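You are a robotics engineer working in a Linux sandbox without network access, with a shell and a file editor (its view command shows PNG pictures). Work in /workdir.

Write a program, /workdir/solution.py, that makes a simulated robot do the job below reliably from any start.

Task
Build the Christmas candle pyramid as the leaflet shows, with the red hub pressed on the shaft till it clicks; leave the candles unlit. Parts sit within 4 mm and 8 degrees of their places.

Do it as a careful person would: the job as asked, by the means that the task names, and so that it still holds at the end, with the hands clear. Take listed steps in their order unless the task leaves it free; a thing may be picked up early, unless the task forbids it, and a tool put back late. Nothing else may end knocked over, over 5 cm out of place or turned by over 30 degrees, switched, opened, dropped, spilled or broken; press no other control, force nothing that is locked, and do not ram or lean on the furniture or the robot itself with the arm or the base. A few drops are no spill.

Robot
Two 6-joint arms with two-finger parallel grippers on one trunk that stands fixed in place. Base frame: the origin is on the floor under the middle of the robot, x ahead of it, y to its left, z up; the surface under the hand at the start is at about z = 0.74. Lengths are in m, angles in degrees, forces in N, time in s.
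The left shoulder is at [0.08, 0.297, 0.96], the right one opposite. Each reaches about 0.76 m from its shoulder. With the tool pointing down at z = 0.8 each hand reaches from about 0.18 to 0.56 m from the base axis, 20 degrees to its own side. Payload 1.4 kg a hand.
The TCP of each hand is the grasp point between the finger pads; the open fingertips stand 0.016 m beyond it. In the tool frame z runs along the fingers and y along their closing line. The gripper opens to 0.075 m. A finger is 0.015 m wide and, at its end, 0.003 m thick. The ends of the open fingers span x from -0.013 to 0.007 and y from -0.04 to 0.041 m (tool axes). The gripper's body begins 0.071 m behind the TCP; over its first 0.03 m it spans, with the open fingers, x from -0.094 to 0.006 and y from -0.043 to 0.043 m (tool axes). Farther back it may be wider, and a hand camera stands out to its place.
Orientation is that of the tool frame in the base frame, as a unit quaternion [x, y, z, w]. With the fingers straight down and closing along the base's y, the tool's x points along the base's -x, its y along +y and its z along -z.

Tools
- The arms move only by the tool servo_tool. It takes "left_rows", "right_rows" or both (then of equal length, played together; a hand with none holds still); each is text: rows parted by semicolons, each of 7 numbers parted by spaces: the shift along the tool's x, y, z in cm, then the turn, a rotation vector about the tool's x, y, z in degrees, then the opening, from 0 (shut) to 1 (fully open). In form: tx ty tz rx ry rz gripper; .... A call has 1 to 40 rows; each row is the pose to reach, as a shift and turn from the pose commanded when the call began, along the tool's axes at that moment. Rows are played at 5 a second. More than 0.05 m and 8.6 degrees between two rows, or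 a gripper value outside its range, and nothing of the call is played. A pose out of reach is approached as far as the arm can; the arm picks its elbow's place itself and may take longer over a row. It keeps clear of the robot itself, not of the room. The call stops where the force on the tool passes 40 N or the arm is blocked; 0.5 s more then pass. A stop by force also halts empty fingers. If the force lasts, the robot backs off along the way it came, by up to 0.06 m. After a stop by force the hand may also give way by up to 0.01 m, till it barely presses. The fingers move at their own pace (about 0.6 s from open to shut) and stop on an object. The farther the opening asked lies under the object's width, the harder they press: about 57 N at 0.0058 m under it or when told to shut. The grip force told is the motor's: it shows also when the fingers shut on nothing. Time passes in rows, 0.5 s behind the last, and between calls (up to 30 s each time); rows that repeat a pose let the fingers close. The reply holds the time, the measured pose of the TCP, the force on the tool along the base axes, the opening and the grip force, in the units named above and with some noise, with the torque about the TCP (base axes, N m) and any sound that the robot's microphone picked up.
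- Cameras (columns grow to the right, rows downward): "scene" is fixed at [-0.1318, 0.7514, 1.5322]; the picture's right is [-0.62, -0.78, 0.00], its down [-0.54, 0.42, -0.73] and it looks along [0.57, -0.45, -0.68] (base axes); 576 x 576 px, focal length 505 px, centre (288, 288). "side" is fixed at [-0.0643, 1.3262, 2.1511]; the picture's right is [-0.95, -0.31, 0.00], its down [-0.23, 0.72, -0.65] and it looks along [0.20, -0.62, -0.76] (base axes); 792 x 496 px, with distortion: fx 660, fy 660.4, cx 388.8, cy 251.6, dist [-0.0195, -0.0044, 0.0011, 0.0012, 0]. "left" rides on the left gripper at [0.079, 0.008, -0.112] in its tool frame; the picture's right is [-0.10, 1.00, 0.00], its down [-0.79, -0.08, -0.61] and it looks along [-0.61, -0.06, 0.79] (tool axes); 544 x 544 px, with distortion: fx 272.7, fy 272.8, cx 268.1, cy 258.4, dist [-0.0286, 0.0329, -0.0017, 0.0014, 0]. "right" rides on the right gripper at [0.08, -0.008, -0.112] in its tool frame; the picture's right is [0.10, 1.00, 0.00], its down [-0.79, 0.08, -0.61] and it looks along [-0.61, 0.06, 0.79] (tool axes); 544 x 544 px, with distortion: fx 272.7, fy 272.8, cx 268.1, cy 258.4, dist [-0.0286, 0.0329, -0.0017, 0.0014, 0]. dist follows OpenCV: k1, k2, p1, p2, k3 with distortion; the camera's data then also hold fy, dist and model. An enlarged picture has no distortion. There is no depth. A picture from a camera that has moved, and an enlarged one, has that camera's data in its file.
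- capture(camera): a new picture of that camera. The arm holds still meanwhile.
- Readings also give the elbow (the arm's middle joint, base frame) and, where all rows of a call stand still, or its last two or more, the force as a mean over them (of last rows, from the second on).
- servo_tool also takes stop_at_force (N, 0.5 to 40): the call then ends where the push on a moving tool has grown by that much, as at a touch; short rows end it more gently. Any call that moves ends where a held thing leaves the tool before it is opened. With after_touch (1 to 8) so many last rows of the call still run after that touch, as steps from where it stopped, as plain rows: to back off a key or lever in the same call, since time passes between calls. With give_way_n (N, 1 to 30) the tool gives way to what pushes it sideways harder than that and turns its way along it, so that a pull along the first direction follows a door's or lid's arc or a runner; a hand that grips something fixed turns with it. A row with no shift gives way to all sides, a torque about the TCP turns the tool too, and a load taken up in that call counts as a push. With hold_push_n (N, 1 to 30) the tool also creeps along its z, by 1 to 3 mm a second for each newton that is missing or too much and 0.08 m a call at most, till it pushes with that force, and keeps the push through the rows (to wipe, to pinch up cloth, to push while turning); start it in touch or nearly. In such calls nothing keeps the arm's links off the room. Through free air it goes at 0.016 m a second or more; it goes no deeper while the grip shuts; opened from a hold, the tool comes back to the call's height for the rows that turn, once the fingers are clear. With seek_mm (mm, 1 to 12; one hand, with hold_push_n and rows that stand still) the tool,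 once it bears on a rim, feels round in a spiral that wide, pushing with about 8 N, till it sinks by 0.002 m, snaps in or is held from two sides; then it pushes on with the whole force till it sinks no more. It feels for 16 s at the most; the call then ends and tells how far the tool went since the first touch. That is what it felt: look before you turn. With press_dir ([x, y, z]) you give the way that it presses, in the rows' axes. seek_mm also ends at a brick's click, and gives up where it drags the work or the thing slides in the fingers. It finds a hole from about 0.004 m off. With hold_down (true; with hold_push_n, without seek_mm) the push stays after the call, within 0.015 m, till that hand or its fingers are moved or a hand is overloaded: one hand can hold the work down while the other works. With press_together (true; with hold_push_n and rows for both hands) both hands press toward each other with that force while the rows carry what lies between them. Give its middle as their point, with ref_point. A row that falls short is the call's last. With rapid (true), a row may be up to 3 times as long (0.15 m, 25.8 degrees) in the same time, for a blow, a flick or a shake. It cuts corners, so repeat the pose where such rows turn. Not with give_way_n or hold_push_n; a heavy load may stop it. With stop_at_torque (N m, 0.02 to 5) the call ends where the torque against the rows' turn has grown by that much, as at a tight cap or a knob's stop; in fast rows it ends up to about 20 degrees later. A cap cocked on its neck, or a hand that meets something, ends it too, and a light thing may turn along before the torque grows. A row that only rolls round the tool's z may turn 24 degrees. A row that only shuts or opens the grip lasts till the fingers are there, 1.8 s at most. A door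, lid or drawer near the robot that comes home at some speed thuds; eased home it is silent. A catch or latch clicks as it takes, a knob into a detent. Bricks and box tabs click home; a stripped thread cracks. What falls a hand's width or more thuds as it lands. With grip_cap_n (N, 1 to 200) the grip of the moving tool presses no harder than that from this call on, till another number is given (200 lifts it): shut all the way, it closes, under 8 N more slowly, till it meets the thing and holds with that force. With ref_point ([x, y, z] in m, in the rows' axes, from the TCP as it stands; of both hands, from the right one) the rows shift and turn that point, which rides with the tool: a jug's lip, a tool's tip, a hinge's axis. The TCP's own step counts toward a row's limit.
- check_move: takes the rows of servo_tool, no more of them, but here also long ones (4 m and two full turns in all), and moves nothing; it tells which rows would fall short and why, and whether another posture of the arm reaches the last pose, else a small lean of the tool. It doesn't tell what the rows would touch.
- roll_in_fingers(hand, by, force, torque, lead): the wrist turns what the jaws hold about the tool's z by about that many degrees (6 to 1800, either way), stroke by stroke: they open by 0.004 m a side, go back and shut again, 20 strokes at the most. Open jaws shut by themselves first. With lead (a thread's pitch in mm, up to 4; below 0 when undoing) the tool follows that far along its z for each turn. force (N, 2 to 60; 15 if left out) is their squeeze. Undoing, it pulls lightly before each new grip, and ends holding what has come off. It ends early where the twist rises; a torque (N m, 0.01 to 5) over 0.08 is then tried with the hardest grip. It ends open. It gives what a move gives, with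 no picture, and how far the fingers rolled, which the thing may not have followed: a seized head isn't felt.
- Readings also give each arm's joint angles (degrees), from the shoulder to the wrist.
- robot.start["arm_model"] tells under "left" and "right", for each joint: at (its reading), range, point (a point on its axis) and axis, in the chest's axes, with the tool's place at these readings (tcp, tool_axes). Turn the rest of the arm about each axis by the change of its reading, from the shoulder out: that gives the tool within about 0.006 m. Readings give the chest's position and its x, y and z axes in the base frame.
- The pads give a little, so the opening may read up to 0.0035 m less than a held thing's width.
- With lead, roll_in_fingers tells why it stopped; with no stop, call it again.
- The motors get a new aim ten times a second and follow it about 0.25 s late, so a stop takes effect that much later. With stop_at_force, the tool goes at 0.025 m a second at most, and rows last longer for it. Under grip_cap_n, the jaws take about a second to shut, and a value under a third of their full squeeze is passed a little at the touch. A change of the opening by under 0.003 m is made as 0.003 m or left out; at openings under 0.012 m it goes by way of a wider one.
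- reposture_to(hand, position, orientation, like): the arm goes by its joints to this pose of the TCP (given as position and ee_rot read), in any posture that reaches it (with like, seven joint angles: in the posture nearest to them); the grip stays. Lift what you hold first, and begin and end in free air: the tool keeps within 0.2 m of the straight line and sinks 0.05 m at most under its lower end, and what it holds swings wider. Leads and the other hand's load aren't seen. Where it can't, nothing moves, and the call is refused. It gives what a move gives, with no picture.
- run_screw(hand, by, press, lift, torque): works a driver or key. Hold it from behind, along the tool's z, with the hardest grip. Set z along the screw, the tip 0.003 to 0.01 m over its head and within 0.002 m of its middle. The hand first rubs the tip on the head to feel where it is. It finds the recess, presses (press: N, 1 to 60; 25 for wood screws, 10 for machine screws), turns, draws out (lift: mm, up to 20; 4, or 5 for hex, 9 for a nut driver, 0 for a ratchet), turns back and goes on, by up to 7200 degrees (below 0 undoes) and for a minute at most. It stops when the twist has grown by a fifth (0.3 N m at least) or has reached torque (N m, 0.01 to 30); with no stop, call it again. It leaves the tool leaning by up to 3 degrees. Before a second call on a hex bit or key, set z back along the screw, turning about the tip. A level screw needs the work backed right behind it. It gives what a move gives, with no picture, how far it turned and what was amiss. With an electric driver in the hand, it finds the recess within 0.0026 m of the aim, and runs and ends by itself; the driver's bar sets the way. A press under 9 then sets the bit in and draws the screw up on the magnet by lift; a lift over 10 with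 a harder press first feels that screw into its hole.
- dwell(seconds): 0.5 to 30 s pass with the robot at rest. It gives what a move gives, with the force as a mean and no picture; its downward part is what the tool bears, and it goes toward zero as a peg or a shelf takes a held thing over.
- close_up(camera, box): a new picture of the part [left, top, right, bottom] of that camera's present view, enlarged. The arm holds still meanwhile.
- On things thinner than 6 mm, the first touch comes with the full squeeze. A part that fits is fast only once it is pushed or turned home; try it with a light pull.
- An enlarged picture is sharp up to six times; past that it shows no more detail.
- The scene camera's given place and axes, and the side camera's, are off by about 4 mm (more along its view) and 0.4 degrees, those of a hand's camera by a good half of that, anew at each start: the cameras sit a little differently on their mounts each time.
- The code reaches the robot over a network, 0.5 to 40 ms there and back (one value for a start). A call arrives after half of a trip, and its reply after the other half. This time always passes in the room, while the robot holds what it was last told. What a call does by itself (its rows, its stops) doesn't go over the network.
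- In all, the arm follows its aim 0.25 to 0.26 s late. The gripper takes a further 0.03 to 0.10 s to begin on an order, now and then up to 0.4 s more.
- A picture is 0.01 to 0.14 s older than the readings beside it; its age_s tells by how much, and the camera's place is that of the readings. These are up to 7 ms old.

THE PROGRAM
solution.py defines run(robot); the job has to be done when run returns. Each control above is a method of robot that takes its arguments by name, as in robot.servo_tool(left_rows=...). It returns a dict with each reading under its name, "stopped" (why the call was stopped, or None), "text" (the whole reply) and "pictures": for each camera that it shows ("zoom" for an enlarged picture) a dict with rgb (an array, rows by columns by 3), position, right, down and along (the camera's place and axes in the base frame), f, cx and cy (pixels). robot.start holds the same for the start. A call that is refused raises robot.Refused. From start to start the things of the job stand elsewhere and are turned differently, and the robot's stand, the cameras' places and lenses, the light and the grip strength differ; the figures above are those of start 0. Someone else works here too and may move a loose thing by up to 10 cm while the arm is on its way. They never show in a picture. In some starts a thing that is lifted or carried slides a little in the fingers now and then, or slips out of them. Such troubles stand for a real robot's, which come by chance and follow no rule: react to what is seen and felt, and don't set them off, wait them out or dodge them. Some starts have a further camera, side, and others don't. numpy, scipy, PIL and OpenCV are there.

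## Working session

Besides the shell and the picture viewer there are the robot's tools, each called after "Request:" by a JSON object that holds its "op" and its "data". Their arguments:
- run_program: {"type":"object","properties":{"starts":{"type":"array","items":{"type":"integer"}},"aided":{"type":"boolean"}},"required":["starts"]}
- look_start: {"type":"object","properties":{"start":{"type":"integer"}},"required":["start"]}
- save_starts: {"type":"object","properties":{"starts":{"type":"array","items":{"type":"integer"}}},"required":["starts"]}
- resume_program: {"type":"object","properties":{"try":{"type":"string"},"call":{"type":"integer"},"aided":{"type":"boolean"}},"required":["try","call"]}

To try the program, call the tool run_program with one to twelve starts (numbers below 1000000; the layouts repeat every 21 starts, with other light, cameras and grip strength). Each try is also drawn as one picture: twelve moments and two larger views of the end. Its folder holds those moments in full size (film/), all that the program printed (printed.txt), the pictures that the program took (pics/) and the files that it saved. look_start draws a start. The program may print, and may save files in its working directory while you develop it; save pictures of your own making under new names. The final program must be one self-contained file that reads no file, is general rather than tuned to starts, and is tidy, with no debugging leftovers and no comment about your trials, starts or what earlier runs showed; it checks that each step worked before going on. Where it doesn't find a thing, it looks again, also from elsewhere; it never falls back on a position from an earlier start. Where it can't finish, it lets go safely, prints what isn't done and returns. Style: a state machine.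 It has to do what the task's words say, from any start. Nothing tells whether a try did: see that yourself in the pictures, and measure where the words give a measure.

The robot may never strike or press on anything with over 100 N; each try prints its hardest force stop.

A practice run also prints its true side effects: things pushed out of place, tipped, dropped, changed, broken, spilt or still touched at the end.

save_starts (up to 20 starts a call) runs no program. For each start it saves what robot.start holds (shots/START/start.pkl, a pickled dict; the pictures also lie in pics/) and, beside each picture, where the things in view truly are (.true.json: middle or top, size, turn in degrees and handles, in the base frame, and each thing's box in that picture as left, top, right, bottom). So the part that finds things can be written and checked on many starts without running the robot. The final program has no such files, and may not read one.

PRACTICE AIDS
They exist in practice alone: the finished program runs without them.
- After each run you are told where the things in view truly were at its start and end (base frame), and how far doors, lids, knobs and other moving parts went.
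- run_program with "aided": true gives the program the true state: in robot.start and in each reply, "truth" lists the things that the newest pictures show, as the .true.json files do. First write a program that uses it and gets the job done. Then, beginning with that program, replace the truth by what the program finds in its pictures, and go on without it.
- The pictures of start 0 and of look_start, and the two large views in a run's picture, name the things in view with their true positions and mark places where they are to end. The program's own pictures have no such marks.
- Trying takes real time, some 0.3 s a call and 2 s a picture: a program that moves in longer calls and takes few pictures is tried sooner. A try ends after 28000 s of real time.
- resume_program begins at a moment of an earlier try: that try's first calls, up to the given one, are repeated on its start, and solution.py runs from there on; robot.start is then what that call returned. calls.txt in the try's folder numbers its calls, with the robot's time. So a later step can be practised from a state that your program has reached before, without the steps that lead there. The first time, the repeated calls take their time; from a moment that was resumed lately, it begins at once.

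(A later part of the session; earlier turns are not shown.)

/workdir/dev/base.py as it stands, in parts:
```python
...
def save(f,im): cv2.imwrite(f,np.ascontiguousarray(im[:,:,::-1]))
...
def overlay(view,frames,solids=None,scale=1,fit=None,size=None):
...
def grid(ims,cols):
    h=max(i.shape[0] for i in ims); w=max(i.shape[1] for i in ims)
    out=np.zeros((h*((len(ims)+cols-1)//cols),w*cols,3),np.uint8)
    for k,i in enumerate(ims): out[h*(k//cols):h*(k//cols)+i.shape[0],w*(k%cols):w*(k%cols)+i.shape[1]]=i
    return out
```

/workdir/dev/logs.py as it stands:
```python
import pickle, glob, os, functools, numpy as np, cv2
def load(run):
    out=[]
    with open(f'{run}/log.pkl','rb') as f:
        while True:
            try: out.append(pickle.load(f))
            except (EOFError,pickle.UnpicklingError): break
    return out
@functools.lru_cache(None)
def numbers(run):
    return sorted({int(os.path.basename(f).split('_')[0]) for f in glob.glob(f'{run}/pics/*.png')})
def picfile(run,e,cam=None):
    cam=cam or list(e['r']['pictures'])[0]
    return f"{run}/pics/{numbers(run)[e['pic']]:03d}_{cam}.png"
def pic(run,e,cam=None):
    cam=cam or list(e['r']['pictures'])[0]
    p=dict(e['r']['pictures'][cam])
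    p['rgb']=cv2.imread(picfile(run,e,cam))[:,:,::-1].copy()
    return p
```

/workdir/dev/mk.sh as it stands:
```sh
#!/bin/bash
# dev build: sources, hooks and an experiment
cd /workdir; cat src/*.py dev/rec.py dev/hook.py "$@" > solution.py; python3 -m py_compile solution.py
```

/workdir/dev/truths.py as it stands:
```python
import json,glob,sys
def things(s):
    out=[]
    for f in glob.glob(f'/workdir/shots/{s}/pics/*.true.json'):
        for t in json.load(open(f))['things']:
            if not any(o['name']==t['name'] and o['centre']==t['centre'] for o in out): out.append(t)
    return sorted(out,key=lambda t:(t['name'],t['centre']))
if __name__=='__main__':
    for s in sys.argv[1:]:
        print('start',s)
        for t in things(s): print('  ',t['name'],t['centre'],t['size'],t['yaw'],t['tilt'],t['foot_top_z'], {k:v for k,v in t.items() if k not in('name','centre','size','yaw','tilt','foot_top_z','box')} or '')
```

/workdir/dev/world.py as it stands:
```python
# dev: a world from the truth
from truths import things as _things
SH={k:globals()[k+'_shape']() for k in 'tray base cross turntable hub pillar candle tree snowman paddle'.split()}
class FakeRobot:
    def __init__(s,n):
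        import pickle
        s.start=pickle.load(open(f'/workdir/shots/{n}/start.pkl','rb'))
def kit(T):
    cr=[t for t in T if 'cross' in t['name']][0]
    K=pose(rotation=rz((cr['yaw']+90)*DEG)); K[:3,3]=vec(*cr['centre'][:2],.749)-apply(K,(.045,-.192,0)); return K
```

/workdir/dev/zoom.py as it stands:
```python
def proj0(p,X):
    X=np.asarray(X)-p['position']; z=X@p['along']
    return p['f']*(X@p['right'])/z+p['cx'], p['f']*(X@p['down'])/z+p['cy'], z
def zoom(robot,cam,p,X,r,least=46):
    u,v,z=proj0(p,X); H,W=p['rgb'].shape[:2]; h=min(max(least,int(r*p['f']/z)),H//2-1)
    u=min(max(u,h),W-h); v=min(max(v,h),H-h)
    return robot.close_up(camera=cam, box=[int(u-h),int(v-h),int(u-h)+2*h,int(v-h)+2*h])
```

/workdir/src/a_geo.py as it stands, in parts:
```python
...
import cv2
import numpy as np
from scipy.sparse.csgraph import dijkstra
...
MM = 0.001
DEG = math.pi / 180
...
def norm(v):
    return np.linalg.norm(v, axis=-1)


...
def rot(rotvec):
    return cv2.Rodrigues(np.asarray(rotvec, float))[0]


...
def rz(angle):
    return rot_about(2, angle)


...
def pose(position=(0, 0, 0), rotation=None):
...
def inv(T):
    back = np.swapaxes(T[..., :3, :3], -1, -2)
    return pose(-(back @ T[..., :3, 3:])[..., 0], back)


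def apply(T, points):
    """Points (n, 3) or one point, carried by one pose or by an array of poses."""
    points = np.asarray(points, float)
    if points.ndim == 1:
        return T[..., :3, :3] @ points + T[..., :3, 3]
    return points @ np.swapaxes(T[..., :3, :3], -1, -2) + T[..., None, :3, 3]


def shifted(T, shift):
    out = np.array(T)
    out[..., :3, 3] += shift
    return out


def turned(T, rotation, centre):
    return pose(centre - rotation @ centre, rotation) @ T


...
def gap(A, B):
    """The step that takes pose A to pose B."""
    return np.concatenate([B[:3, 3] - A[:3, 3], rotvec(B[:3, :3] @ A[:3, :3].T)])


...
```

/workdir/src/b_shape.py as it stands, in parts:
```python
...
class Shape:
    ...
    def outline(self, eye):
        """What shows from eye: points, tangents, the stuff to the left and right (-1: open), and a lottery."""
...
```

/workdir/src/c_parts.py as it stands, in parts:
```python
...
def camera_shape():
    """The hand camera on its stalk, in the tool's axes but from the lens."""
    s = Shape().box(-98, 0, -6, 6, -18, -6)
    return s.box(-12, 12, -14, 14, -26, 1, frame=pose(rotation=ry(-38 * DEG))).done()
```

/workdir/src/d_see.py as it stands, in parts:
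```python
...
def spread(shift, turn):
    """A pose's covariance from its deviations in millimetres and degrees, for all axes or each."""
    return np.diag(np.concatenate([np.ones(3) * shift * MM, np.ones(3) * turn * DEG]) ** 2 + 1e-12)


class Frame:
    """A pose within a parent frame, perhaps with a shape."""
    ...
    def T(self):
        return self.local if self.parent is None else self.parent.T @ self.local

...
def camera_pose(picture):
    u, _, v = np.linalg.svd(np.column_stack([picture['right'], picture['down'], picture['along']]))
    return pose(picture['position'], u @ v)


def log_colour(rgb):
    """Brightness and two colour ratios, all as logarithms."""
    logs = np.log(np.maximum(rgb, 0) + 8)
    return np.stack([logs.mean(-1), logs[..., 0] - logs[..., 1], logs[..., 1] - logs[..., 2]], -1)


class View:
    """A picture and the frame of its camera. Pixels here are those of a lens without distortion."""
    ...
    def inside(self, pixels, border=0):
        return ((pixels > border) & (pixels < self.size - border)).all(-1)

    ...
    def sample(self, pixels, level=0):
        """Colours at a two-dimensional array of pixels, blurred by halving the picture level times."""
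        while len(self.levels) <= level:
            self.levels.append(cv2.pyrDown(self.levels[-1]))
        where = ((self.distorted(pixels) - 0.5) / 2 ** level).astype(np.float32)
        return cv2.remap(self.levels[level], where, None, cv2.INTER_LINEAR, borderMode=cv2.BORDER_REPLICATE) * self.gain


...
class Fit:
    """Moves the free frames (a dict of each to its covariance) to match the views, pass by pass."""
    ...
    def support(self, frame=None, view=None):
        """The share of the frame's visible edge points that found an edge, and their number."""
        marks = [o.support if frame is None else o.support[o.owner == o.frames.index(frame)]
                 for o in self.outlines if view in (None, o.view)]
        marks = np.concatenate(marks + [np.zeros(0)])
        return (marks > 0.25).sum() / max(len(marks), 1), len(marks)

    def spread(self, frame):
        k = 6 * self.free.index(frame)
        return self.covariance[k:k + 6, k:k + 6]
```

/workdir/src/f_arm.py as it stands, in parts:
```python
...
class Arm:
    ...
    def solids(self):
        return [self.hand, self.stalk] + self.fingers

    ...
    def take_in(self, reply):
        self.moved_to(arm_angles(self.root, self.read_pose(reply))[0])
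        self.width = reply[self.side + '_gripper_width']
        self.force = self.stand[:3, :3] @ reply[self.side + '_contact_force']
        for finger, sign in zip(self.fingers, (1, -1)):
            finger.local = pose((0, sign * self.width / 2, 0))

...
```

```bash
cd /workdir; cut -c1-170 runs/012_start6/dev.txt | head -90
```

```text
mount (np.float64(0.0), 0) [0. 0. 0. 0. 0. 0.]
look 1 l tray 0.00/0 hand   0.0   0.0   0.0   0.0   0.0   0.0
     base      0.00/0     0.0   0.0   0.0   0.0   0.0   0.0 | sd   1.0   1.0   0.2   0.1   0.1   0.5
look 2 l tray 0.00/0 hand   0.0   0.0   0.0   0.0   0.0   0.0
     base      0.00/0     0.0   0.0   0.0   0.0   0.0   0.0 | sd   1.0   1.0   0.2   0.1   0.1   0.5
look 3 l tray 0.00/0 hand   0.0   0.0   0.0   0.0   0.0   0.0
     base      0.00/0     0.0   0.0   0.0   0.0   0.0   0.0 | sd   1.0   1.0   0.2   0.1   0.1   0.5
look 4 l tray 0.00/0 hand   0.0   0.0   0.0   0.0   0.0   0.0
     base      0.00/0     0.0   0.0   0.0   0.0   0.0   0.0 | sd   1.0   1.0   0.2   0.1   0.1   0.5
mount (np.float64(0.0), 0) [0. 0. 0. 0. 0. 0.]
look 5 r tray 0.00/0 hand   0.0   0.0   0.0   0.0   0.0   0.0
     base      0.00/0     0.0   0.0   0.0   0.0   0.0   0.0 | sd   1.0   1.0   0.2   0.1   0.1   0.5
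look 6 r tray 0.00/0 hand   0.0   0.0   0.0   0.0   0.0   0.0
     base      0.00/0     0.0   0.0   0.0   0.0   0.0   0.0 | sd   1.0   1.0   0.2   0.1   0.1   0.5
look 7 r tray 0.00/0 hand   0.0   0.0   0.0   0.0   0.0   0.0
     base      0.00/0     0.0   0.0   0.0   0.0   0.0   0.0 | sd   1.0   1.0   0.2   0.1   0.1   0.5
look 8 r tray 0.00/0 hand   0.0   0.0   0.0   0.0   0.0   0.0
     base      0.00/0     0.0   0.0   0.0   0.0   0.0   0.0 | sd   1.0   1.0   0.2   0.1   0.1   0.5
===== turntable call 18
plan turntable right tilt 60 (np.int64(1), np.int64(4)) [13. 13.]
look 9 r tray 0.00/0 hand   0.0   0.0   0.0   0.0   0.0   0.0
     turntable 0.00/0     0.0   0.0   0.0   0.0   0.0   0.0 | sd   2.0   2.0   0.7   1.0   1.0   3.0
look 10 r tray 0.00/0 hand   0.0   0.0   0.0   0.0   0.0   0.0
     turntable 0.00/0     0.0   0.0   0.0   0.0   0.0   0.0 | sd   1.0   1.0   0.5   1.0   1.0   3.0
   grasp miss [-1.99  0.93  1.17]
   width 7.0 [1.  0.  0.9]
look 11 r tray 0.00/0 hand   0.0   0.0   0.0   0.0   0.0   0.0
     turntable 0.00/0     0.0   0.0   0.0   0.0   0.0   0.0 | sd   2.0   0.7   2.0   2.0   3.0   2.0
   width 6.7 [-1.8 -0.2 -3.2]
look 12 r tray 0.00/0 hand   0.0   0.0   0.0   0.0   0.0   0.0
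     turntable 0.00/0     0.0   0.0   0.0   0.0   0.0   0.0 | sd   2.0   0.7   2.0   2.0   3.0   2.0
     base      0.00/0     0.0   0.0   0.0   0.0   0.0   0.0 | sd   1.0   1.0   0.3   0.2   0.2   0.7
   settle miss [-0.01  0.47 -1.44  1.4   0.23 -0.12] [-0.06  0.77  1.  ]
look 13 r tray 0.00/0 hand   0.0   0.0   0.0   0.0   0.0   0.0
     turntable 0.00/0     0.0   0.0   0.0   0.0   0.0   0.0 | sd   0.7   0.4   0.7   0.7   0.7   0.7
     base      0.00/0     0.0   0.0   0.0   0.0   0.0   0.0 | sd   0.5   0.5   0.2   0.1   0.1   0.4
   hover err [ -1.71   0.73 -14.42] [-0.04  0.58  0.1 ]
   settle miss [-0.01 -0.66  1.26 -0.59 -0.13  0.1 ] [-0.95 -1.73 -0.1 ]
look 14 r tray 0.00/0 hand   0.0   0.0   0.0   0.0   0.0   0.0
     turntable 0.00/0     0.0   0.0   0.0   0.0   0.0   0.0 | sd   0.7   0.4   0.7   0.7   0.7   0.7
     base      0.00/0     0.0   0.0   0.0   0.0   0.0   0.0 | sd   0.5   0.5   0.2   0.1   0.1   0.4
   hover err [ -0.83  -1.81 -15.45] [-0.07 -0.06 -0.11]
   settle miss [-0.01  0.56 -0.91 -0.17 -0.14  0.16] [2.63 1.45 1.  ]
look 15 r tray 0.00/0 hand   0.0   0.0   0.0   0.0   0.0   0.0
     turntable 0.00/0     0.0   0.0   0.0   0.0   0.0   0.0 | sd   0.7   0.4   0.7   0.7   0.7   0.7
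     base      0.00/0     0.0   0.0   0.0   0.0   0.0   0.0 | sd   0.5   0.5   0.2   0.1   0.1   0.4
   hover err [  3.36   2.55 -14.34] [ 0.33 -0.42 -0.03]
   settle miss [-0.01 -0.31  0.4  -0.17 -0.15  0.14] [ 0.05 -0.9   1.1 ]
look 16 r tray 0.00/0 hand   0.0   0.0   0.0   0.0   0.0   0.0
     turntable 0.00/0     0.0   0.0   0.0   0.0   0.0   0.0 | sd   0.7   0.4   0.7   0.7   0.7   0.7
     base      0.00/0     0.0   0.0   0.0   0.0   0.0   0.0 | sd   0.5   0.5   0.2   0.1   0.1   0.4
   hover err [ -0.31  -0.6  -14.49] [ 0.   -0.02 -0.01]
   down [3.8 3.8 3.8] [-0.01 -0.18  1.47  1.19 -0.05 -0.12]
look 17 r tray 0.00/0 hand   0.0   0.0   0.0   0.0   0.0   0.0
     turntable 0.00/0     0.0   0.0   0.0   0.0   0.0   0.0 | sd   1.0   0.4   1.0   1.0   1.0   1.0
     base      0.00/0     0.0   0.0   0.0   0.0   0.0   0.0 | sd   0.5   0.5   0.2   0.1   0.1   0.4
   seated err [-10.85  -8.94 -10.79] [-1.54  2.   -0.08]
look 18 r tray 0.00/0 hand   0.0   0.0   0.0   0.0   0.0   0.0
     turntable 0.00/0     0.0   0.0   0.0   0.0   0.0   0.0 | sd   1.5   1.5   1.5   2.0   2.0   3.0
     base      0.00/0     0.0   0.0   0.0   0.0   0.0   0.0 | sd   0.5   0.5   0.2   0.1   0.1   0.4
   final err [-2.41 -1.91  0.38] [-0.21  0.26  0.08] at [2.41 1.91 5.62]
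===== tree call 56
plan tree right tilt 60 (np.int64(5), np.int64(3)) [13.    6.23]
look 19 r tray 0.00/0 hand   0.0   0.0   0.0   0.0   0.0   0.0
     tree      0.00/0     0.0   0.0   0.0   0.0   0.0   0.0 | sd   2.0   2.0   0.7   1.0   1.0   0.0
look 20 r tray 0.00/0 hand   0.0   0.0   0.0   0.0   0.0   0.0
     tree      0.00/0     0.0   0.0   0.0   0.0   0.0   0.0 | sd   1.0   1.0   0.5   1.0   1.0   0.0
   grasp miss [-0.69 -0.14  0.07]
   width 0.0 [-2.6 -5.2  1.6]
look 21 r tray 0.00/0 hand   0.0   0.0   0.0   0.0   0.0   0.0
     tree      0.00/0     0.0   0.0   0.0   0.0   0.0   0.0 | sd   2.0   0.7   2.0   2.0   3.0   2.0
   width 0.0 [ 3.1  5.2 -1.8]
look 22 r tray 0.00/0 hand   0.0   0.0   0.0   0.0   0.0   0.0
     tree      0.00/0     0.0   0.0   0.0   0.0   0.0   0.0 | sd   2.0   0.7   2.0   2.0   3.0   2.0
     turntable 0.00/0     0.0   0.0   0.0   0.0   0.0   0.0 | sd   1.0   1.0   0.7   1.0   1.0   2.0
   settle miss [-0.01  2.55 -5.92  3.39  0.06  0.26] [100.7   55.19  11.78]
look 23 r tray 0.00/0 hand   0.0   0.0   0.0   0.0   0.0   0.0
     tree      0.00/0     0.0   0.0   0.0   0.0   0.0   0.0 | sd   0.7   0.4   0.7   0.7   0.7   0.7
     turntable 0.00/0     0.0   0.0   0.0   0.0   0.0   0.0 | sd   0.5   0.5   0.4   0.5   0.5   1.0
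   hover err [101.17  55.5    0.14] [0.05 0.03 0.  ]
   settle miss [-0.01  4.38 -9.15  4.72  0.01  0.11] [102.03  55.81   9.58]
look 24 r tray 0.00/0 hand   0.0   0.0   0.0   0.0   0.0   0.0
     tree      0.00/0     0.0   0.0   0.0   0.0   0.0   0.0 | sd   0.7   0.4   0.7   0.7   0.7   0.7
     turntable 0.00/0     0.0   0.0   0.0   0.0   0.0   0.0 | sd   0.5   0.5   0.4   0.5   0.5   1.0
   hover err [102.4   56.05  -1.63] [0.01 0.03 0.  ]
   settle miss [ -0.02   8.54 -17.22   8.01  -0.09   0.08] [108.18  58.91   8.28]
look 25 r tray 0.00/0 hand   0.0   0.0   0.0   0.0   0.0   0.0
     tree      0.00/0     0.0   0.0   0.0   0.0   0.0   0.0 | sd   0.7   0.4   0.7   0.7   0.7   0.7
     turntable 0.00/0     0.0   0.0   0.0   0.0   0.0   0.0 | sd   0.5   0.5   0.4   0.5   0.5   1.0
   hover err [108.88  59.15  -2.94] [ 0.19 -0.59 -0.  ]
```

View /workdir/runs/012_start6/film.png

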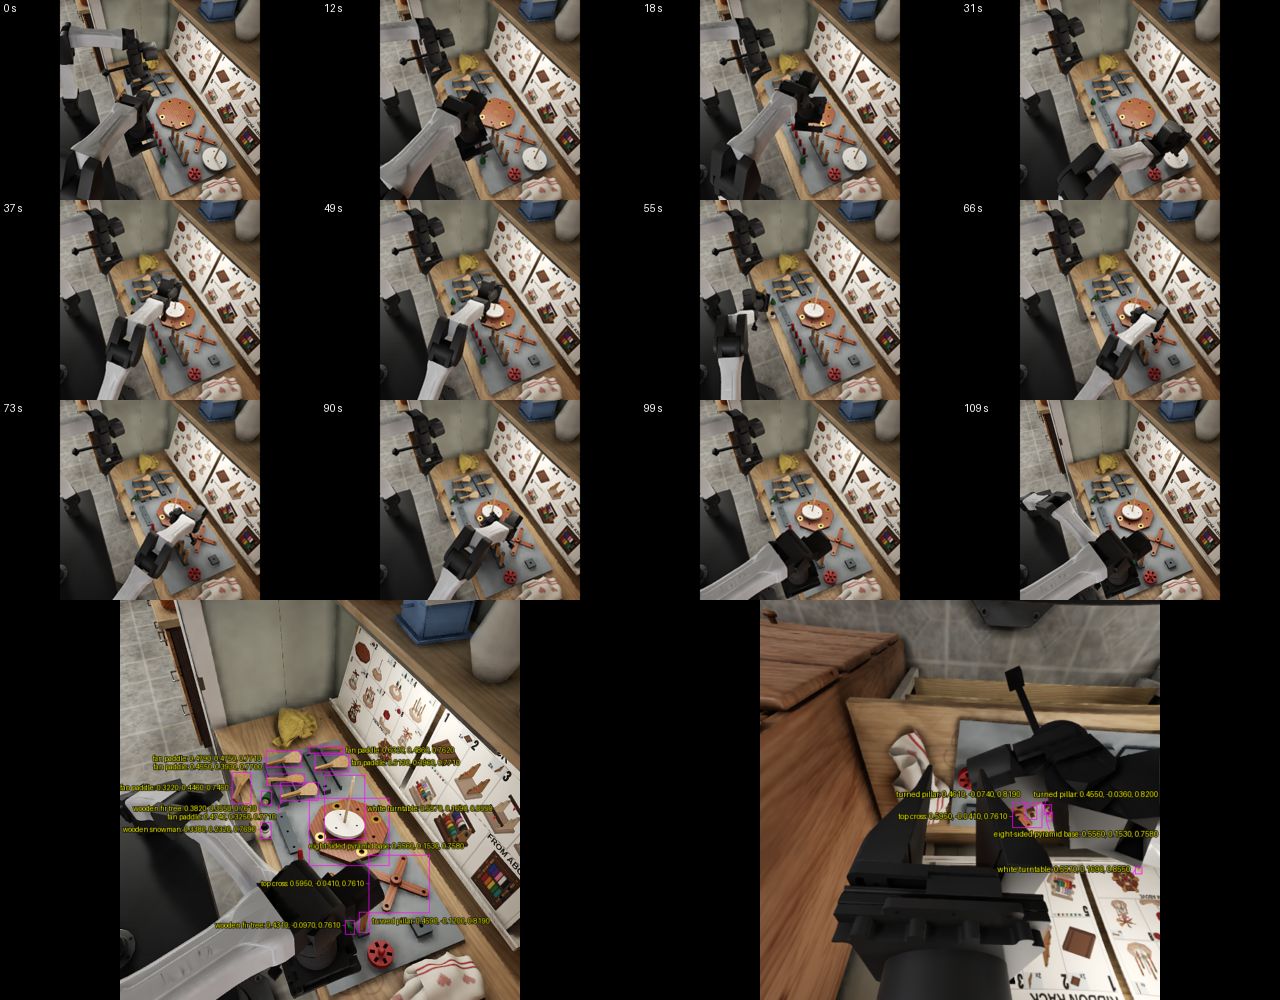

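```bash
cd /workdir; sed -i 's/return s.box(-12, 12, -14, 14, -26, 1, frame/return s.box(-12, 12, -14, 14, -26, -3, frame/' src/c_parts.py
cat > dev/replay.py <<'E'
# dev: feeds a run's replies to the present solution.py, till the kinds of call differ
import sys,os,time,runpy; sys.path.insert(0,'/workdir/dev')
from logs import *
run=os.path.abspath(sys.argv[1]); L=[e for e in load(run) if e['name']!='note']; last=int(sys.argv[2]) if len(sys.argv)>2 else 10**9
class End(BaseException): pass
class Replay:
    class Refused(Exception): pass
    def __init__(s): s.i=0; s.start=s.get(L[0])
    def get(s,e): return dict(e['r'],pictures={c:pic(run,e,c) for c in e['r']['pictures']})
    def __getattr__(s,name):
        def f(**kw):
            s.i+=1
            if s.i>=len(L) or s.i>last or L[s.i]['name']!=name: raise End(f'call {s.i}: {name}')
            return s.get(L[s.i])
        return f
os.system('rm -rf /workdir/tmp/rep'); os.makedirs('/workdir/tmp/rep'); os.chdir('/workdir/tmp/rep')
try: runpy.run_path('/workdir/solution.py')['run'](Replay())
except End as e: print('replay ends at',e)
E
dev/mk.sh dev/zoom.py dev/expD.py; export OMP_NUM_THREADS=1 OPENBLAS_NUM_THREADS=1; python3 dev/replay.py runs/012_start6; cut -c1-150 tmp/rep/dev.txt | head -64
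```

```text
replay ends at call 88: servo_tool
mount (np.float64(0.9047619047619048), 126) [ 0.35  0.75  1.02  6.5   0.7  -2.11]
look 1 l tray 0.50/351 hand  -4.6  -5.2  -8.0   0.4  -3.8   0.7
     base      0.33/135   2.7  -1.0   0.1   0.0   0.1  -0.2 | sd   0.5   0.6   0.2   0.1   0.1   0.4
look 2 l tray 0.82/355 hand   1.5   1.6   8.5  -1.4   0.0   1.0
     base      0.92/169  -3.4   0.5  -0.1  -0.0  -0.0  -0.0 | sd   0.4   0.4   0.2   0.1   0.1   0.3
look 3 l tray 0.74/395 hand  -0.5  -1.4   3.0  -1.1   0.1   0.5
     base      0.97/247   0.4   0.8  -0.0   0.0  -0.0   0.2 | sd   0.2   0.3   0.2   0.1   0.1   0.2
look 4 l tray 0.84/320 hand   0.0   0.1   4.4  -0.2  -0.6   0.4
     base      0.94/102  -0.0   0.1  -0.0   0.0  -0.0   0.1 | sd   0.5   0.5   0.2   0.1   0.1   0.3
mount (np.float64(0.9285714285714286), 126) [ 2.    1.56  2.73 -2.36  0.36 -1.19]
look 5 r tray 0.26/378 hand  17.5   5.8  -3.4   0.3   2.5  -0.0
     base      0.19/110  -0.6   0.3   0.0   0.0   0.0  -0.1 | sd   0.5   0.7   0.2   0.1   0.1   0.4
look 6 r tray 0.43/203 hand  -1.5   5.4   2.1   0.3   0.5  -0.0
     base      0.15/94    0.4  -0.6  -0.0   0.0  -0.0   0.0 | sd   0.8   0.8   0.2   0.1   0.1   0.5
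look 7 r tray 0.32/237 hand   1.7  -1.1  -1.7  -0.1   0.1   0.2
     base      0.15/218  -0.4   0.2   0.0   0.0  -0.0   0.3 | sd   0.5   0.6   0.2   0.1   0.1   0.3
look 8 r tray 0.30/352 hand  -1.3   0.5   0.2   0.2  -0.1   0.0
     base      0.15/100   0.9   0.1   0.0   0.0   0.0  -0.1 | sd   0.5   0.8   0.2   0.1   0.1   0.4
===== turntable call 18
plan turntable right tilt 55 (np.int64(0), np.int64(3)) [13. 13.]
look 9 r tray 0.22/134 hand  -0.7   0.6   2.5   0.4  -0.4  -0.0
     turntable 0.45/394   1.5  -2.6  -0.1  -0.7   1.1  -1.4 | sd   1.0   0.3   0.5   0.1   0.3   0.7
look 10 r tray 0.39/127 hand  -1.4   0.2   0.7   0.3  -0.2  -0.2
     turntable 0.52/425   1.2  -0.3   0.2  -0.6   0.6   2.8 | sd   0.6   0.4   0.4   0.1   0.3   0.6
   grasp miss [-11.88  -7.92   9.79]
   width 7.0 [1.  0.  0.9]
look 11 r tray 0.49/72 hand  -0.1  -0.0  -0.2   0.0   0.0  -0.0
     turntable 0.54/362  -1.2   4.5   3.0   1.4   6.3   1.4 | sd   0.1   0.1   0.5   0.7   0.3   0.3
   width 6.7 [-1.8 -0.2 -3.2]
look 12 r tray 0.11/561 hand  -0.3  -2.6   0.4   0.1   0.2  -0.1
     turntable 0.59/565   0.2   0.5   5.5   3.4  -1.3   1.7 | sd   0.1   0.0   0.4   0.6   0.2   0.2
     base      0.14/353   1.6   0.4   0.2   0.0  -0.1   0.2 | sd   0.4   0.6   0.2   0.1   0.1   0.3
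   settle miss [  0.19 -10.21  22.97 -19.81   4.56   1.33] [-27.95  -6.01   7.92]
look 13 r tray 0.18/253 hand  -0.2  -0.3   0.3   0.1  -0.1  -0.0
     turntable 0.58/381   0.1   0.4  -1.1  -0.1  -0.0   0.1 | sd   0.1   0.0   0.4   0.5   0.1   0.3
     base      0.13/221   0.2   0.3   0.1   0.1  -0.0   0.0 | sd   0.3   0.4   0.1   0.1   0.1   0.2
   hover err [-16.75   7.45  -7.67] [ 5.26 -4.52  4.78]
   settle miss [  0.19 -10.92  24.91 -21.37   3.92   1.68] [-27.27  -8.12   6.56]
look 14 r tray 0.15/268 hand   0.3  -0.4   0.6  -0.1  -0.1  -0.0
     turntable 0.57/382   0.2   0.4  -1.7  -0.0  -1.0   0.3 | sd   0.1   0.0   0.4   0.5   0.2   0.3
     base      0.21/219   0.2   0.6   0.1   0.1   0.0  -0.2 | sd   0.3   0.3   0.1   0.1   0.1   0.2
   hover err [-13.98   5.87  -9.75] [ 4.56 -4.57  4.27]
   settle miss [  0.39  -8.38  19.66 -18.24   3.6    1.73] [-21.2   -0.78   6.71]
look 15 r tray 0.18/271 hand   0.4  -0.4   0.2  -0.1  -0.1   0.0
     turntable 0.59/375   0.9   0.1  -1.6   0.1  -0.6   0.1 | sd   0.1   0.0   0.4   0.6   0.2   0.3
     base      0.17/241   0.1  -0.2  -0.0  -0.0   0.0  -0.3 | sd   0.3   0.3   0.1   0.1   0.1   0.2
   hover err [-9.09 12.17 -9.08] [ 4.51 -4.43  4.24]
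   settle miss [  0.48  -8.3   18.62 -16.17   3.29   1.61] [-21.61  -0.9    6.96]
look 16 r tray 0.18/256 hand   0.1  -0.5  -0.1  -0.1  -0.1  -0.1
     turntable 0.58/380  -0.0  -0.0  -1.2   0.0  -0.5   0.0 | sd   0.1   0.0   0.4   0.6   0.2   0.3
     base      0.17/223   0.2  -0.1  -0.0   0.0   0.0  -0.3 | sd   0.3   0.3   0.1   0.1   0.1   0.2
   hover err [-11.89  10.02  -9.41] [ 3.91 -3.63  4.13]
   down [3.8 3.8 3.8] [  0.4   -6.7   16.84 -12.95   3.29   1.25]
look 17 r tray 0.14/455 hand   0.5  -0.8  -0.7   0.0   0.1  -0.2
     turntable 0.53/589   1.0   0.3  -3.9  -0.3  -1.7   0.2 | sd   0.1   0.0   0.4   0.7   0.2   0.4
     base      0.25/358   0.0  -0.4  -0.0  -0.0  -0.1   0.3 | sd   0.3   0.3   0.1   0.1   0.1   0.2
   seated err [-18.3    3.34  -5.3 ] [ 0.9  -0.78  4.34]
look 18 r tray 0.19/371 hand   0.6  -0.7  -0.4   0.0  -0.1  -0.2
     turntable 0.59/353   2.3  -2.8   0.3  -4.2   2.9  -4.3 | sd   0.5   0.4   0.4   0.3   0.3   0.8
     base      0.18/392   0.2  -0.2  -0.0   0.1   0.0  -0.3 | sd   0.3   0.3   0.1   0.1   0.1   0.2
   final err [-12.39  13.82   4.71] [ 6.56 -5.36  8.79] at [ 12.47 -13.77   1.32]
===== tree call 56
plan tree right tilt 60 (np.int64(5), np.int64(4)) [13.    9.67]
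look 19 r tray 0.19/212 hand   1.8  -0.4  -0.4   0.2   0.0  -0.2
```

```bash
cd /workdir; cat dev/expA.py dev/expC.py dev/simple.py | head -80; ls runs; ls runs/012_start6 | head -30; cat dev/mont.py
```

```text
def run(robot):
    robot=Rec(robot)
    L=SArm(robot,'left'); R=SArm(robot,'right')
    rng=np.random.default_rng(1)
    def shoot(a):
        robot.capture(camera=a.h)
    R.go(pose((0.28,-0.42,1.0),tool_axes(0,0)))
    for a,other,park in ((L,R,(0.26,0.45,1.0)),(R,L,(0.28,-0.42,1.0))):
        k=0
        while k<30:
            p=vec(rng.uniform(.33,.56),rng.uniform(-.1,.4) if a is L else rng.uniform(-.3,.15),0)
            p[2]=rng.uniform(.96,1.0) if p[1]<0.1 else rng.uniform(.88,.97)
            az=math.atan2(p[1]-a.root[1],p[0]-a.root[0])
            T=pose(p,tool_axes(az+rng.uniform(-.5,.5),rng.uniform(-.15,.55),rng.uniform(-1.3,1.3)))
            if arm_angles(a.root,T)[1]<0.06: continue
            mid=nudged(a.cmd,gap(a.cmd,T)/2); mid[2,3]=max(mid[2,3],0.97)
            if arm_angles(a.root,mid)[1]<0.03: continue
            a.go(mid); a.go(T); shoot(a); k+=1
        T=pose((0.47,0.1 if a is L else 0.02,0.97),tool_axes(-0.4 if a is L else 0.6,0.25))
        a.go(T); a.go(shifted(T,(0,0,-0.06)) if a is L else T); T=a.cmd
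        robot.note('fine',h=a.h)
        for ax in (EX,EY,EZ):
            for d in (0,1,2,3,4,5,6,5,4,3,2,1,0,-1,-2,0):
                a.go(shifted(T,ax*d*MM)); robot.close_up(camera=a.h,box=[136,100,408,372])
        robot.note('end')
        a.go(shifted(T,(0,0,0.05)))
        a.go(pose(park,tool_axes(0,0)))
def run(robot):
    robot=Rec(robot)
    L=SArm(robot,'left'); R=SArm(robot,'right')
    R.go(pose((0.26,-0.42,1.0),tool_axes(0,0)))
    L.go(pose((0.33,0.22,1.02),tool_axes(0,0)))
    sc=robot.start['pictures']['scene']
    P=vec(0.40,0.17,1.0); d=unit(np.array(sc['position'])-P)
    for name,ax in (('y',EY),('-y',-EY),('x',EX),('-x',-EX),('z',EZ)):
        R0=rot_between(ax,d); best=None
        for a in np.arange(0,360,5)*DEG:
            T=pose(P,rot(d*a)@R0); q,room=arm_angles(L.root,T)
            if room>0.05 and T[2,2]<0.8:
                c=norm(q[3:]-vec(-.3,0,0))
                low=min(apply(T,(0.08,0,-.112))[2],apply(T,(-.05,0,-.2))[2])
                if low>0.93 and (best is None or c<best[0]): best=(c,T,q)
        if best is None: print('none',name); continue
        L.jgo(best[1]); print(name,best[2]/DEG)
        for op in (1,0.2):
            L.open=op; L.go(L.cmd,hold=3); robot.note('view',name=name,op=op)
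            zoom(robot,'scene',sc,apply(L.cmd,(-.015,0,-.085)),0.14)
            zoom(robot,'scene',sc,apply(L.cmd,(-.015,0,-.035)),0.07)
            robot.capture(camera='left')
        L.open=1
        L.jgo(pose((0.33,0.22,1.02),tool_axes(0,0)))
def read_pose(r,h):
    return pose(r[h+'_position'],Rotation.from_quat(r[h+'_ee_rot']).as_matrix())
def proj0(p,X):
    X=np.asarray(X)-p['position']; z=X@p['along']
    return p['f']*(X@p['right'])/z+p['cx'], p['f']*(X@p['down'])/z+p['cy'], z
def zoom(robot,cam,p,X,r,least=46):
    u,v,z=proj0(p,X); H,W=p['rgb'].shape[:2]; h=min(max(least,int(r*p['f']/z)),H//2-1)
    u=min(max(u,h),W-h); v=min(max(v,h),H-h)
    return robot.close_up(camera=cam, box=[int(u-h),int(v-h),int(u-h)+2*h,int(v-h)+2*h])
class SArm:
    def __init__(s,robot,h):
        s.robot=robot; s.h=h; s.r=robot.start; s.cmd=read_pose(s.r,h); s.open=1.0
        s.root=vec(0.06,0.3 if h=='left' else -0.3,0.96)
    def play(s,Ts,**kw):
        for k in range(0,len(Ts),40):
            rows=[]
            for T in Ts[k:k+40]:
                D=inv(s.cmd)@T
                rows.append(' '.join('%.4f'%v for v in [*(D[:3,3]*100),*(rotvec(D[:3,:3])/DEG),s.open]))
            s.r=s.robot.servo_tool(**{s.h+'_rows':';'.join(rows)},**kw)
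            s.cmd=T; s.robot.note('cmd',h=s.h,T=T)
            if s.r['stopped']: print('stopped',s.r['stopped']); s.cmd=read_pose(s.r,s.h); break
        return s.r
    def go(s,T,speed=0.025,hold=0,**kw):
        q,room=arm_angles(s.root,T)
        if room<0: print('unreachable',T[:3,3],room); return None
        d=gap(s.cmd,T); n=max(1,int(math.ceil(max(norm(d[:3])/speed,norm(d[3:])/(5*DEG)))))
        return s.play([nudged(s.cmd,d*i/n) for i in list(range(1,n+1))+[n]*hold],**kw)
    def jgo(s,T):
003_start5
004_start9
005_start9
006_start15
006_start37
007_start19
008_start18
008_start9
009_start13
009_start17
009_start37
009_start6
010_start20
010_start6
011_start6
012_start6
calls.txt
dev.txt
film
film.png
log.pkl
look001.jpg
look002.jpg
look003.jpg
look004.jpg
look005.jpg
look006.jpg
look007.jpg
look008.jpg
look009.jpg
look010.jpg
look011.jpg
look012.jpg
look013.jpg
look014.jpg
look015.jpg
look016.jpg
look017.jpg
look018.jpg
look019.jpg
look020.jpg
look021.jpg
look022.jpg
look023.jpg
look024.jpg
look025.jpg
import sys,glob
from PIL import Image, ImageDraw
def mont(fs,out,cols=3,size=576,label=True):
    rows=(len(fs)+cols-1)//cols
    im=Image.new('RGB',(size*cols,size*rows))
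    for k,f in enumerate(fs):
        i=Image.open(f).convert('RGB'); s=size/max(i.size)
        if abs(s-1)>1e-3: i=i.resize((int(i.size[0]*s),int(i.size[1]*s)),Image.LANCZOS)
        if label: ImageDraw.Draw(i).text((4,4),f.split('/')[-1],fill=(255,255,0))
        im.paste(i,(size*(k%cols),size*(k//cols)))
    im.save(out)
if __name__=='__main__':
    mont(sys.argv[4:],sys.argv[1],int(sys.argv[2]),int(sys.argv[3]))
```

```bash
cd /workdir; python3 - <<'E'
import cv2,numpy as np
ims=[cv2.imread(f'tmp/rep/look{k:03d}.jpg')[:,:544] for k in (1,2,3,5,6,7)]
cv2.imwrite('tmp/a.png',np.vstack([np.hstack(ims[:3]),np.hstack(ims[3:])]))
E
```

```text
(no output)
```

View /workdir/tmp/a.png

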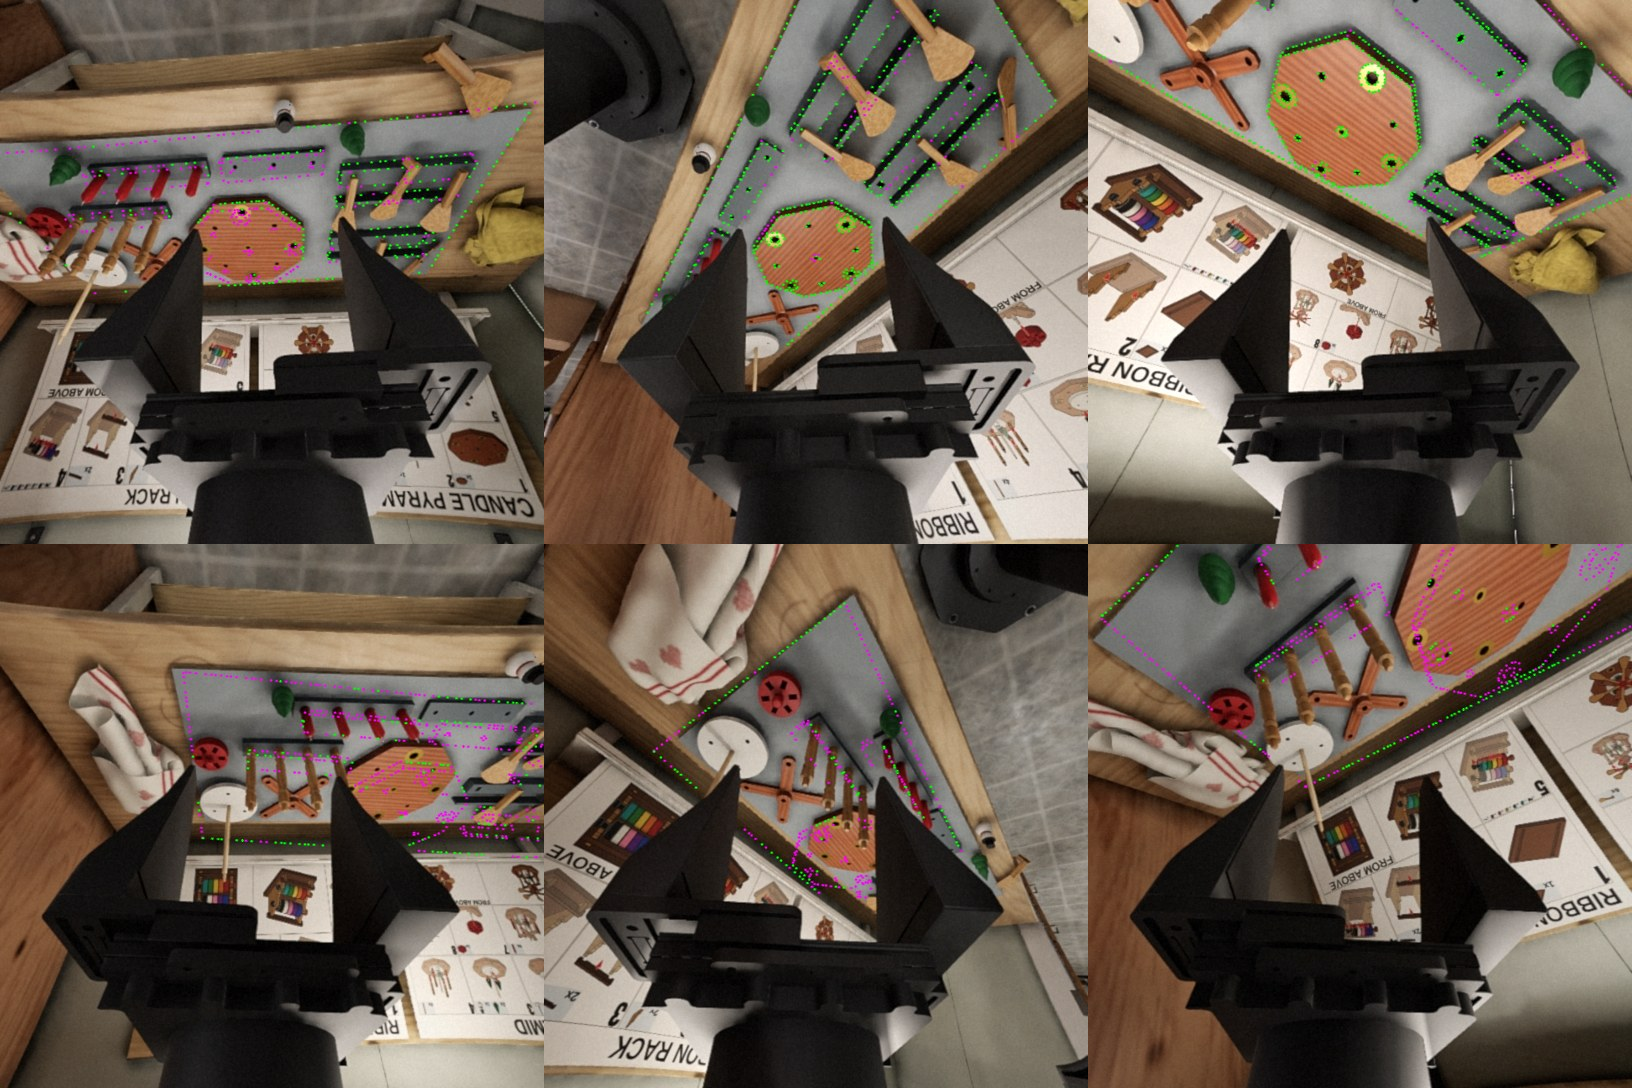

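```bash
cd /workdir; cat > src/e_find.py <<'E'


# ---------------------------------------------------------------------------------------------
# Searching: where a picture was taken from, and where things lie, without a close guess.
# ---------------------------------------------------------------------------------------------

def edge_field(colour):
    """Edges as complex numbers of size up to 1, at twice the angle of their normal."""
    logs = np.float32(log_colour(colour) * (1, 2, 2))
    slope = cv2.Sobel(logs, -1, 1, 0, scale=0.25) + 1j * cv2.Sobel(logs, -1, 0, 1, scale=0.25)
    return (slope ** 2).sum(-1) / ((np.abs(slope) ** 2).sum(-1) + 0.15 ** 2)


def camera_guesses(view, frames, count=6):
    """Poses of the camera from which the flat parts of the frames would look most like the picture.
    It may be shifted by 0.2 m and turned by 8 degrees from where it is believed to be."""
    step, cells = 4 * MM, (256, 384)
    believed = view.camera.T
    eye = believed[:3, 3]
    spots, turns = [], []
    for frame in frames:
        local, tangent = frame.shape.outline(apply(inv(frame.T), eye))[:2]
        points, tangent = apply(frame.T, local), tangent @ frame.T[:3, :3].T
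        keep = (points[:, 2] < 25 * MM) & (np.abs(tangent[:, 2]) < 0.1)
        spots.append((eye + (points - eye) * (eye[2] / (eye[2] - points[:, 2:])))[keep] - eye * (1, 1, 0))
        turns.append(-(tangent[keep, 1] + 1j * tangent[keep, 0]) ** 2 * frame.shape.spacing)
    spots, turns = np.vstack(spots), np.concatenate(turns)
    waves = np.meshgrid(*(scipy.fft.fftfreq(n) for n in cells), indexing='ij')
    blur = np.exp(-2 * math.pi ** 2 * (waves[0] ** 2 + waves[1] ** 2))
    yaws, templates = np.arange(-8, 9, 2) * DEG, []
    for yaw in yaws:
        template = np.zeros(cells, complex)
        index = np.round(spots @ rz(yaw).T / step).astype(int)
        np.add.at(template, (index[:, 0] % cells[0], index[:, 1] % cells[1]), turns * np.exp(-2j * yaw))
        templates.append(np.complex64(np.conj(scipy.fft.fft2(template)) * blur))
    offsets = np.stack([*np.meshgrid(*((np.arange(n) - n // 2) * step for n in cells), indexing='ij'),
                        np.zeros(cells)], -1)
    plausible_shift = norm(offsets) < 0.2
    found = []
    for tilt in itertools.product(np.arange(-7.5, 8, 2.5) * DEG, repeat=2):
        camera = turned(believed, rot([*tilt, 0]), eye)
        pixels, depth = view.pixels(apply(believed @ inv(camera), offsets + eye * (1, 1, 0)))
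        field = edge_field(view.sample(pixels, 1)) * (view.inside(pixels, 4) & (depth > 0.03))
        spectrum = scipy.fft.fft2(np.complex64(field))
        for yaw, template in zip(yaws, templates):
            match = scipy.fft.ifft2(spectrum * template).real * plausible_shift
            best = np.unravel_index(match.argmax(), cells)
            found.append((match[best], turned(shifted(camera, -offsets[best] @ rz(yaw)), rz(-yaw), eye - offsets[best] @ rz(yaw))))
    found.sort(key=lambda item: -item[0])
    return found[:count]
E
sed -i 's/^import numpy as np$/import numpy as np\nimport scipy.fft/' src/a_geo.py
cat > dev/t10.py <<'E'
exec(open('/workdir/dev/base.py').read()); exec(open('/workdir/dev/world.py').read())
ims=[]
for s in map(int,sys.argv[1:]):
    r=FakeRobot(s); K=kit(_things(s))
    F=[Frame(pose(),None,SH['tray']),Frame(pose(),None,SH['base']),Frame(pose((.045,-.192,0)),None,SH['cross']),Frame(pose((.045,-.319,.001)),None,SH['turntable']),Frame(pose((-.075,-.343,0),rz(30*DEG)),None,SH['hub'])]
    for side in('left','right'):
        a=Arm(r,side); a.stand=pose((-.53,-.11,-.749)); a.take_in(r.start); v=View(r.start['pictures'][side],a.camera)
        t=time.time(); G=camera_guesses(v,F); t=time.time()-t
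        read=inv(K)@camera_pose(r.start['pictures'][side]); out=[]
        for sc,C in G[:4]:
            a.hand.local=C@inv(a.mount); f=Fit([v],F[:1],F+a.solids(),{a.hand:spread(15,2)},(10,5,2.5)); out.append((f.support()[0],sc,a.hand.local,f))
        b=max(out,key=lambda o:o[0]); a.hand.local=b[2]; g=gap(read,a.camera.T)
        print(s,side[0],'%.1fs'%t,' '.join('%.0f/%.2f'%(o[1],o[0]) for o in out),g[:3]*1000,g[3:]/DEG)
        ims.append(overlay(v,None,fit=b[3]))
save('tmp/a.png',grid(ims[:6],3))
E
export OMP_NUM_THREADS=1 OPENBLAS_NUM_THREADS=1; python3 dev/t10.py $(seq 0 20)
```

```text
0 l 1.0s 3264/0.77 3146/0.77 3122/0.79 3114/0.70 [6.38 2.35 3.68] [ 0.61  3.4  -0.54]
0 r 1.0s 2777/0.81 2764/0.80 2584/0.65 2560/0.62 [10.4  -9.73 -2.81] [-2.02  1.7   2.94]
1 l 1.0s 3424/0.71 3205/0.75 3125/0.75 3116/0.66 [ 1.19 -1.97  2.09] [1.29 0.63 1.48]
1 r 1.0s 3001/0.75 2861/0.70 2816/0.64 2811/0.74 [ 0.86 -8.29  0.99] [-0.58  0.6   2.59]
2 l 1.0s 3351/0.74 3137/0.68 2881/0.76 2791/0.62 [ 2.85 -2.1   6.73] [0.27 1.29 3.15]
2 r 1.0s 2661/0.76 2547/0.76 2466/0.76 2419/0.65 [-2.74  3.13  2.42] [ 0.05  1.12 -1.25]
3 l 1.0s 3727/0.76 3617/0.63 3534/0.67 3500/0.76 [-13.98   1.09  -9.51] [-1.58 -5.73  0.76]
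3 r 1.0s 2317/0.63 2260/0.76 2221/0.76 2176/0.63 [ 4.88  0.86 -0.61] [-1.63  1.61  1.24]
4 l 1.0s 2590/0.84 2531/0.83 2381/0.83 2325/0.83 [ 4.07 -4.02 -1.46] [-2.35 -0.16  1.17]
4 r 1.0s 2412/0.58 2328/0.53 2291/0.76 2287/0.77 [ 0.88 -2.    0.86] [-3.9   0.58  1.75]
5 l 1.1s 3183/0.72 3080/0.64 2752/0.66 2752/0.73 [10.88 12.06  3.34] [ 0.62  3.25 -2.42]
5 r 1.0s 3242/0.72 3204/0.81 3143/0.72 3102/0.66 [-4.17  4.29 -3.23] [ 1.36 -1.79 -1.05]
6 l 1.0s 3747/0.76 3209/0.65 3179/0.77 3170/0.76 [-9.12 -3.11 -3.7 ] [-0.77 -3.14  1.81]
6 r 1.0s 2525/0.76 2423/0.76 2380/0.76 2300/0.67 [-17.81  12.01  -6.92] [ 3.39 -3.4  -2.47]
7 l 1.0s 2605/0.69 2591/0.63 2517/0.67 2421/0.57 [ -1.25  -4.47 -13.32] [-0.2  -2.54  1.05]
7 r 1.0s 2039/0.79 2035/0.78 2033/0.59 1991/0.77 [-1.14 -0.71 -0.14] [-1.65  1.76 -2.41]
8 l 1.0s 2085/0.59 2001/0.56 1983/0.76 1967/0.75 [ 3.23 -1.23  3.23] [-0.    3.24  4.47]
8 r 1.0s 1530/0.43 1501/0.38 1488/0.44 1416/0.43 [123.76 -31.43   1.37] [5.52 8.81 6.4 ]
9 l 1.0s 2300/0.76 2117/0.76 2086/0.76 1985/0.76 [-4.13  0.48  4.87] [ 0.69 -1.78 -0.24]
9 r 1.0s 3121/0.76 3051/0.77 2997/0.74 2936/0.75 [ 5.23 -7.86 -4.97] [-0.13  0.55  2.8 ]
10 l 1.0s 3220/0.79 3096/0.79 3083/0.78 3074/0.70 [5.45 6.36 7.69] [ 3.78  1.69 -2.95]
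10 r 1.0s 3603/0.74 3335/0.68 3322/0.73 3248/0.75 [ 3.33 -8.77  5.35] [-0.34  3.08  1.22]
11 l 1.0s 3562/0.80 3527/0.81 3509/0.80 3318/0.72 [ 2.06 -1.31  2.98] [-0.19  0.72  0.9 ]
11 r 1.0s 2715/0.78 2609/0.79 2497/0.72 2465/0.70 [ 9.84 -1.7   5.37] [-2.54  2.92 -2.59]
12 l 1.0s 3887/0.71 3494/0.67 3441/0.67 3399/0.68 [3.01 0.67 3.12] [ 2.17  0.23 -2.28]
12 r 1.0s 2663/0.66 2609/0.68 2533/0.75 2479/0.68 [ 2.17 -2.1  -1.24] [-0.77  0.32  0.89]
13 l 1.0s 3486/0.76 3198/0.76 3111/0.72 3052/0.74 [1.77 6.15 2.69] [ 4.04 -1.12 -6.07]
13 r 1.0s 2640/0.73 2585/0.78 2559/0.75 2429/0.78 [ 0.58 -6.24  0.28] [-2.07  0.24  4.72]
14 l 1.0s 4004/0.82 3706/0.78 3686/0.65 3615/0.74 [-7.6  -7.61 -4.94] [-1.14 -2.78  3.35]
14 r 1.0s 3188/0.81 3019/0.79 2890/0.58 2763/0.78 [-19.53   6.67  -4.12] [ 2.69 -2.97  0.12]
15 l 1.0s 3569/0.77 3289/0.78 3194/0.68 3071/0.75 [-6.19 -0.38 -4.58] [ 0.21 -2.81 -1.94]
15 r 1.0s 2984/0.80 2698/0.83 2653/0.81 2620/0.72 [ 6.54 -5.84  3.74] [-3.12  2.42  1.56]
16 l 0.9s 1731/0.77 1636/0.76 1632/0.69 1610/0.69 [-0.38  6.52 -4.29] [-0.29 -2.35 -1.51]
16 r 1.0s 1540/0.72 1537/0.58 1532/0.59 1494/0.74 [ 49.62 -27.36  -6.32] [5.72 5.07 0.76]
17 l 1.0s 2007/0.76 1935/0.72 1890/0.72 1839/0.80 [ 4.22 -8.13 12.65] [2.47 1.71 0.47]
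17 r 1.0s 3483/0.75 3077/0.70 3061/0.75 3028/0.65 [ 0.44 -3.4  -8.38] [-0.32 -1.83  2.01]
18 l 1.0s 2703/0.81 2626/0.80 2615/0.81 2430/0.79 [-0.38 -1.82  1.28] [-0.84  1.83  2.65]
18 r 1.0s 1358/0.34 1339/0.21 1334/0.33 1326/0.68 [ 97.04 -30.14  43.72] [ 0.52 10.73  4.42]
19 l 1.0s 2112/0.47 2070/0.49 2007/0.48 2001/0.76 [-8.5  -3.54 -1.38] [-3.22 -3.62 -0.08]
19 r 1.1s 1278/0.35 1257/0.34 1185/0.33 1178/0.31 [ 84.59 156.77   3.67] [5.68 4.67 3.46]
20 l 1.1s 2550/0.77 2372/0.76 2255/0.54 2200/0.76 [-2.44 -3.22 -5.41] [-0.66 -0.67  1.14]
20 r 1.0s 2432/0.67 2225/0.69 2224/0.75 2158/0.49 [-7.38  7.13 -7.9 ] [-1.52 -4.15  0.69]
```

```bash
cd /workdir; python3 - <<'E'
import cv2,numpy as np,glob
ims=[cv2.resize(cv2.imread(glob.glob(f'shots/{s}/pics/*left.png')[0])[40:320],(408,210),interpolation=cv2.INTER_AREA) for s in range(0,28)]
cv2.imwrite('tmp/a.png',np.vstack([np.hstack(ims[k:k+4]) for k in range(0,28,4)]))
E
```

```text
(no output)
```

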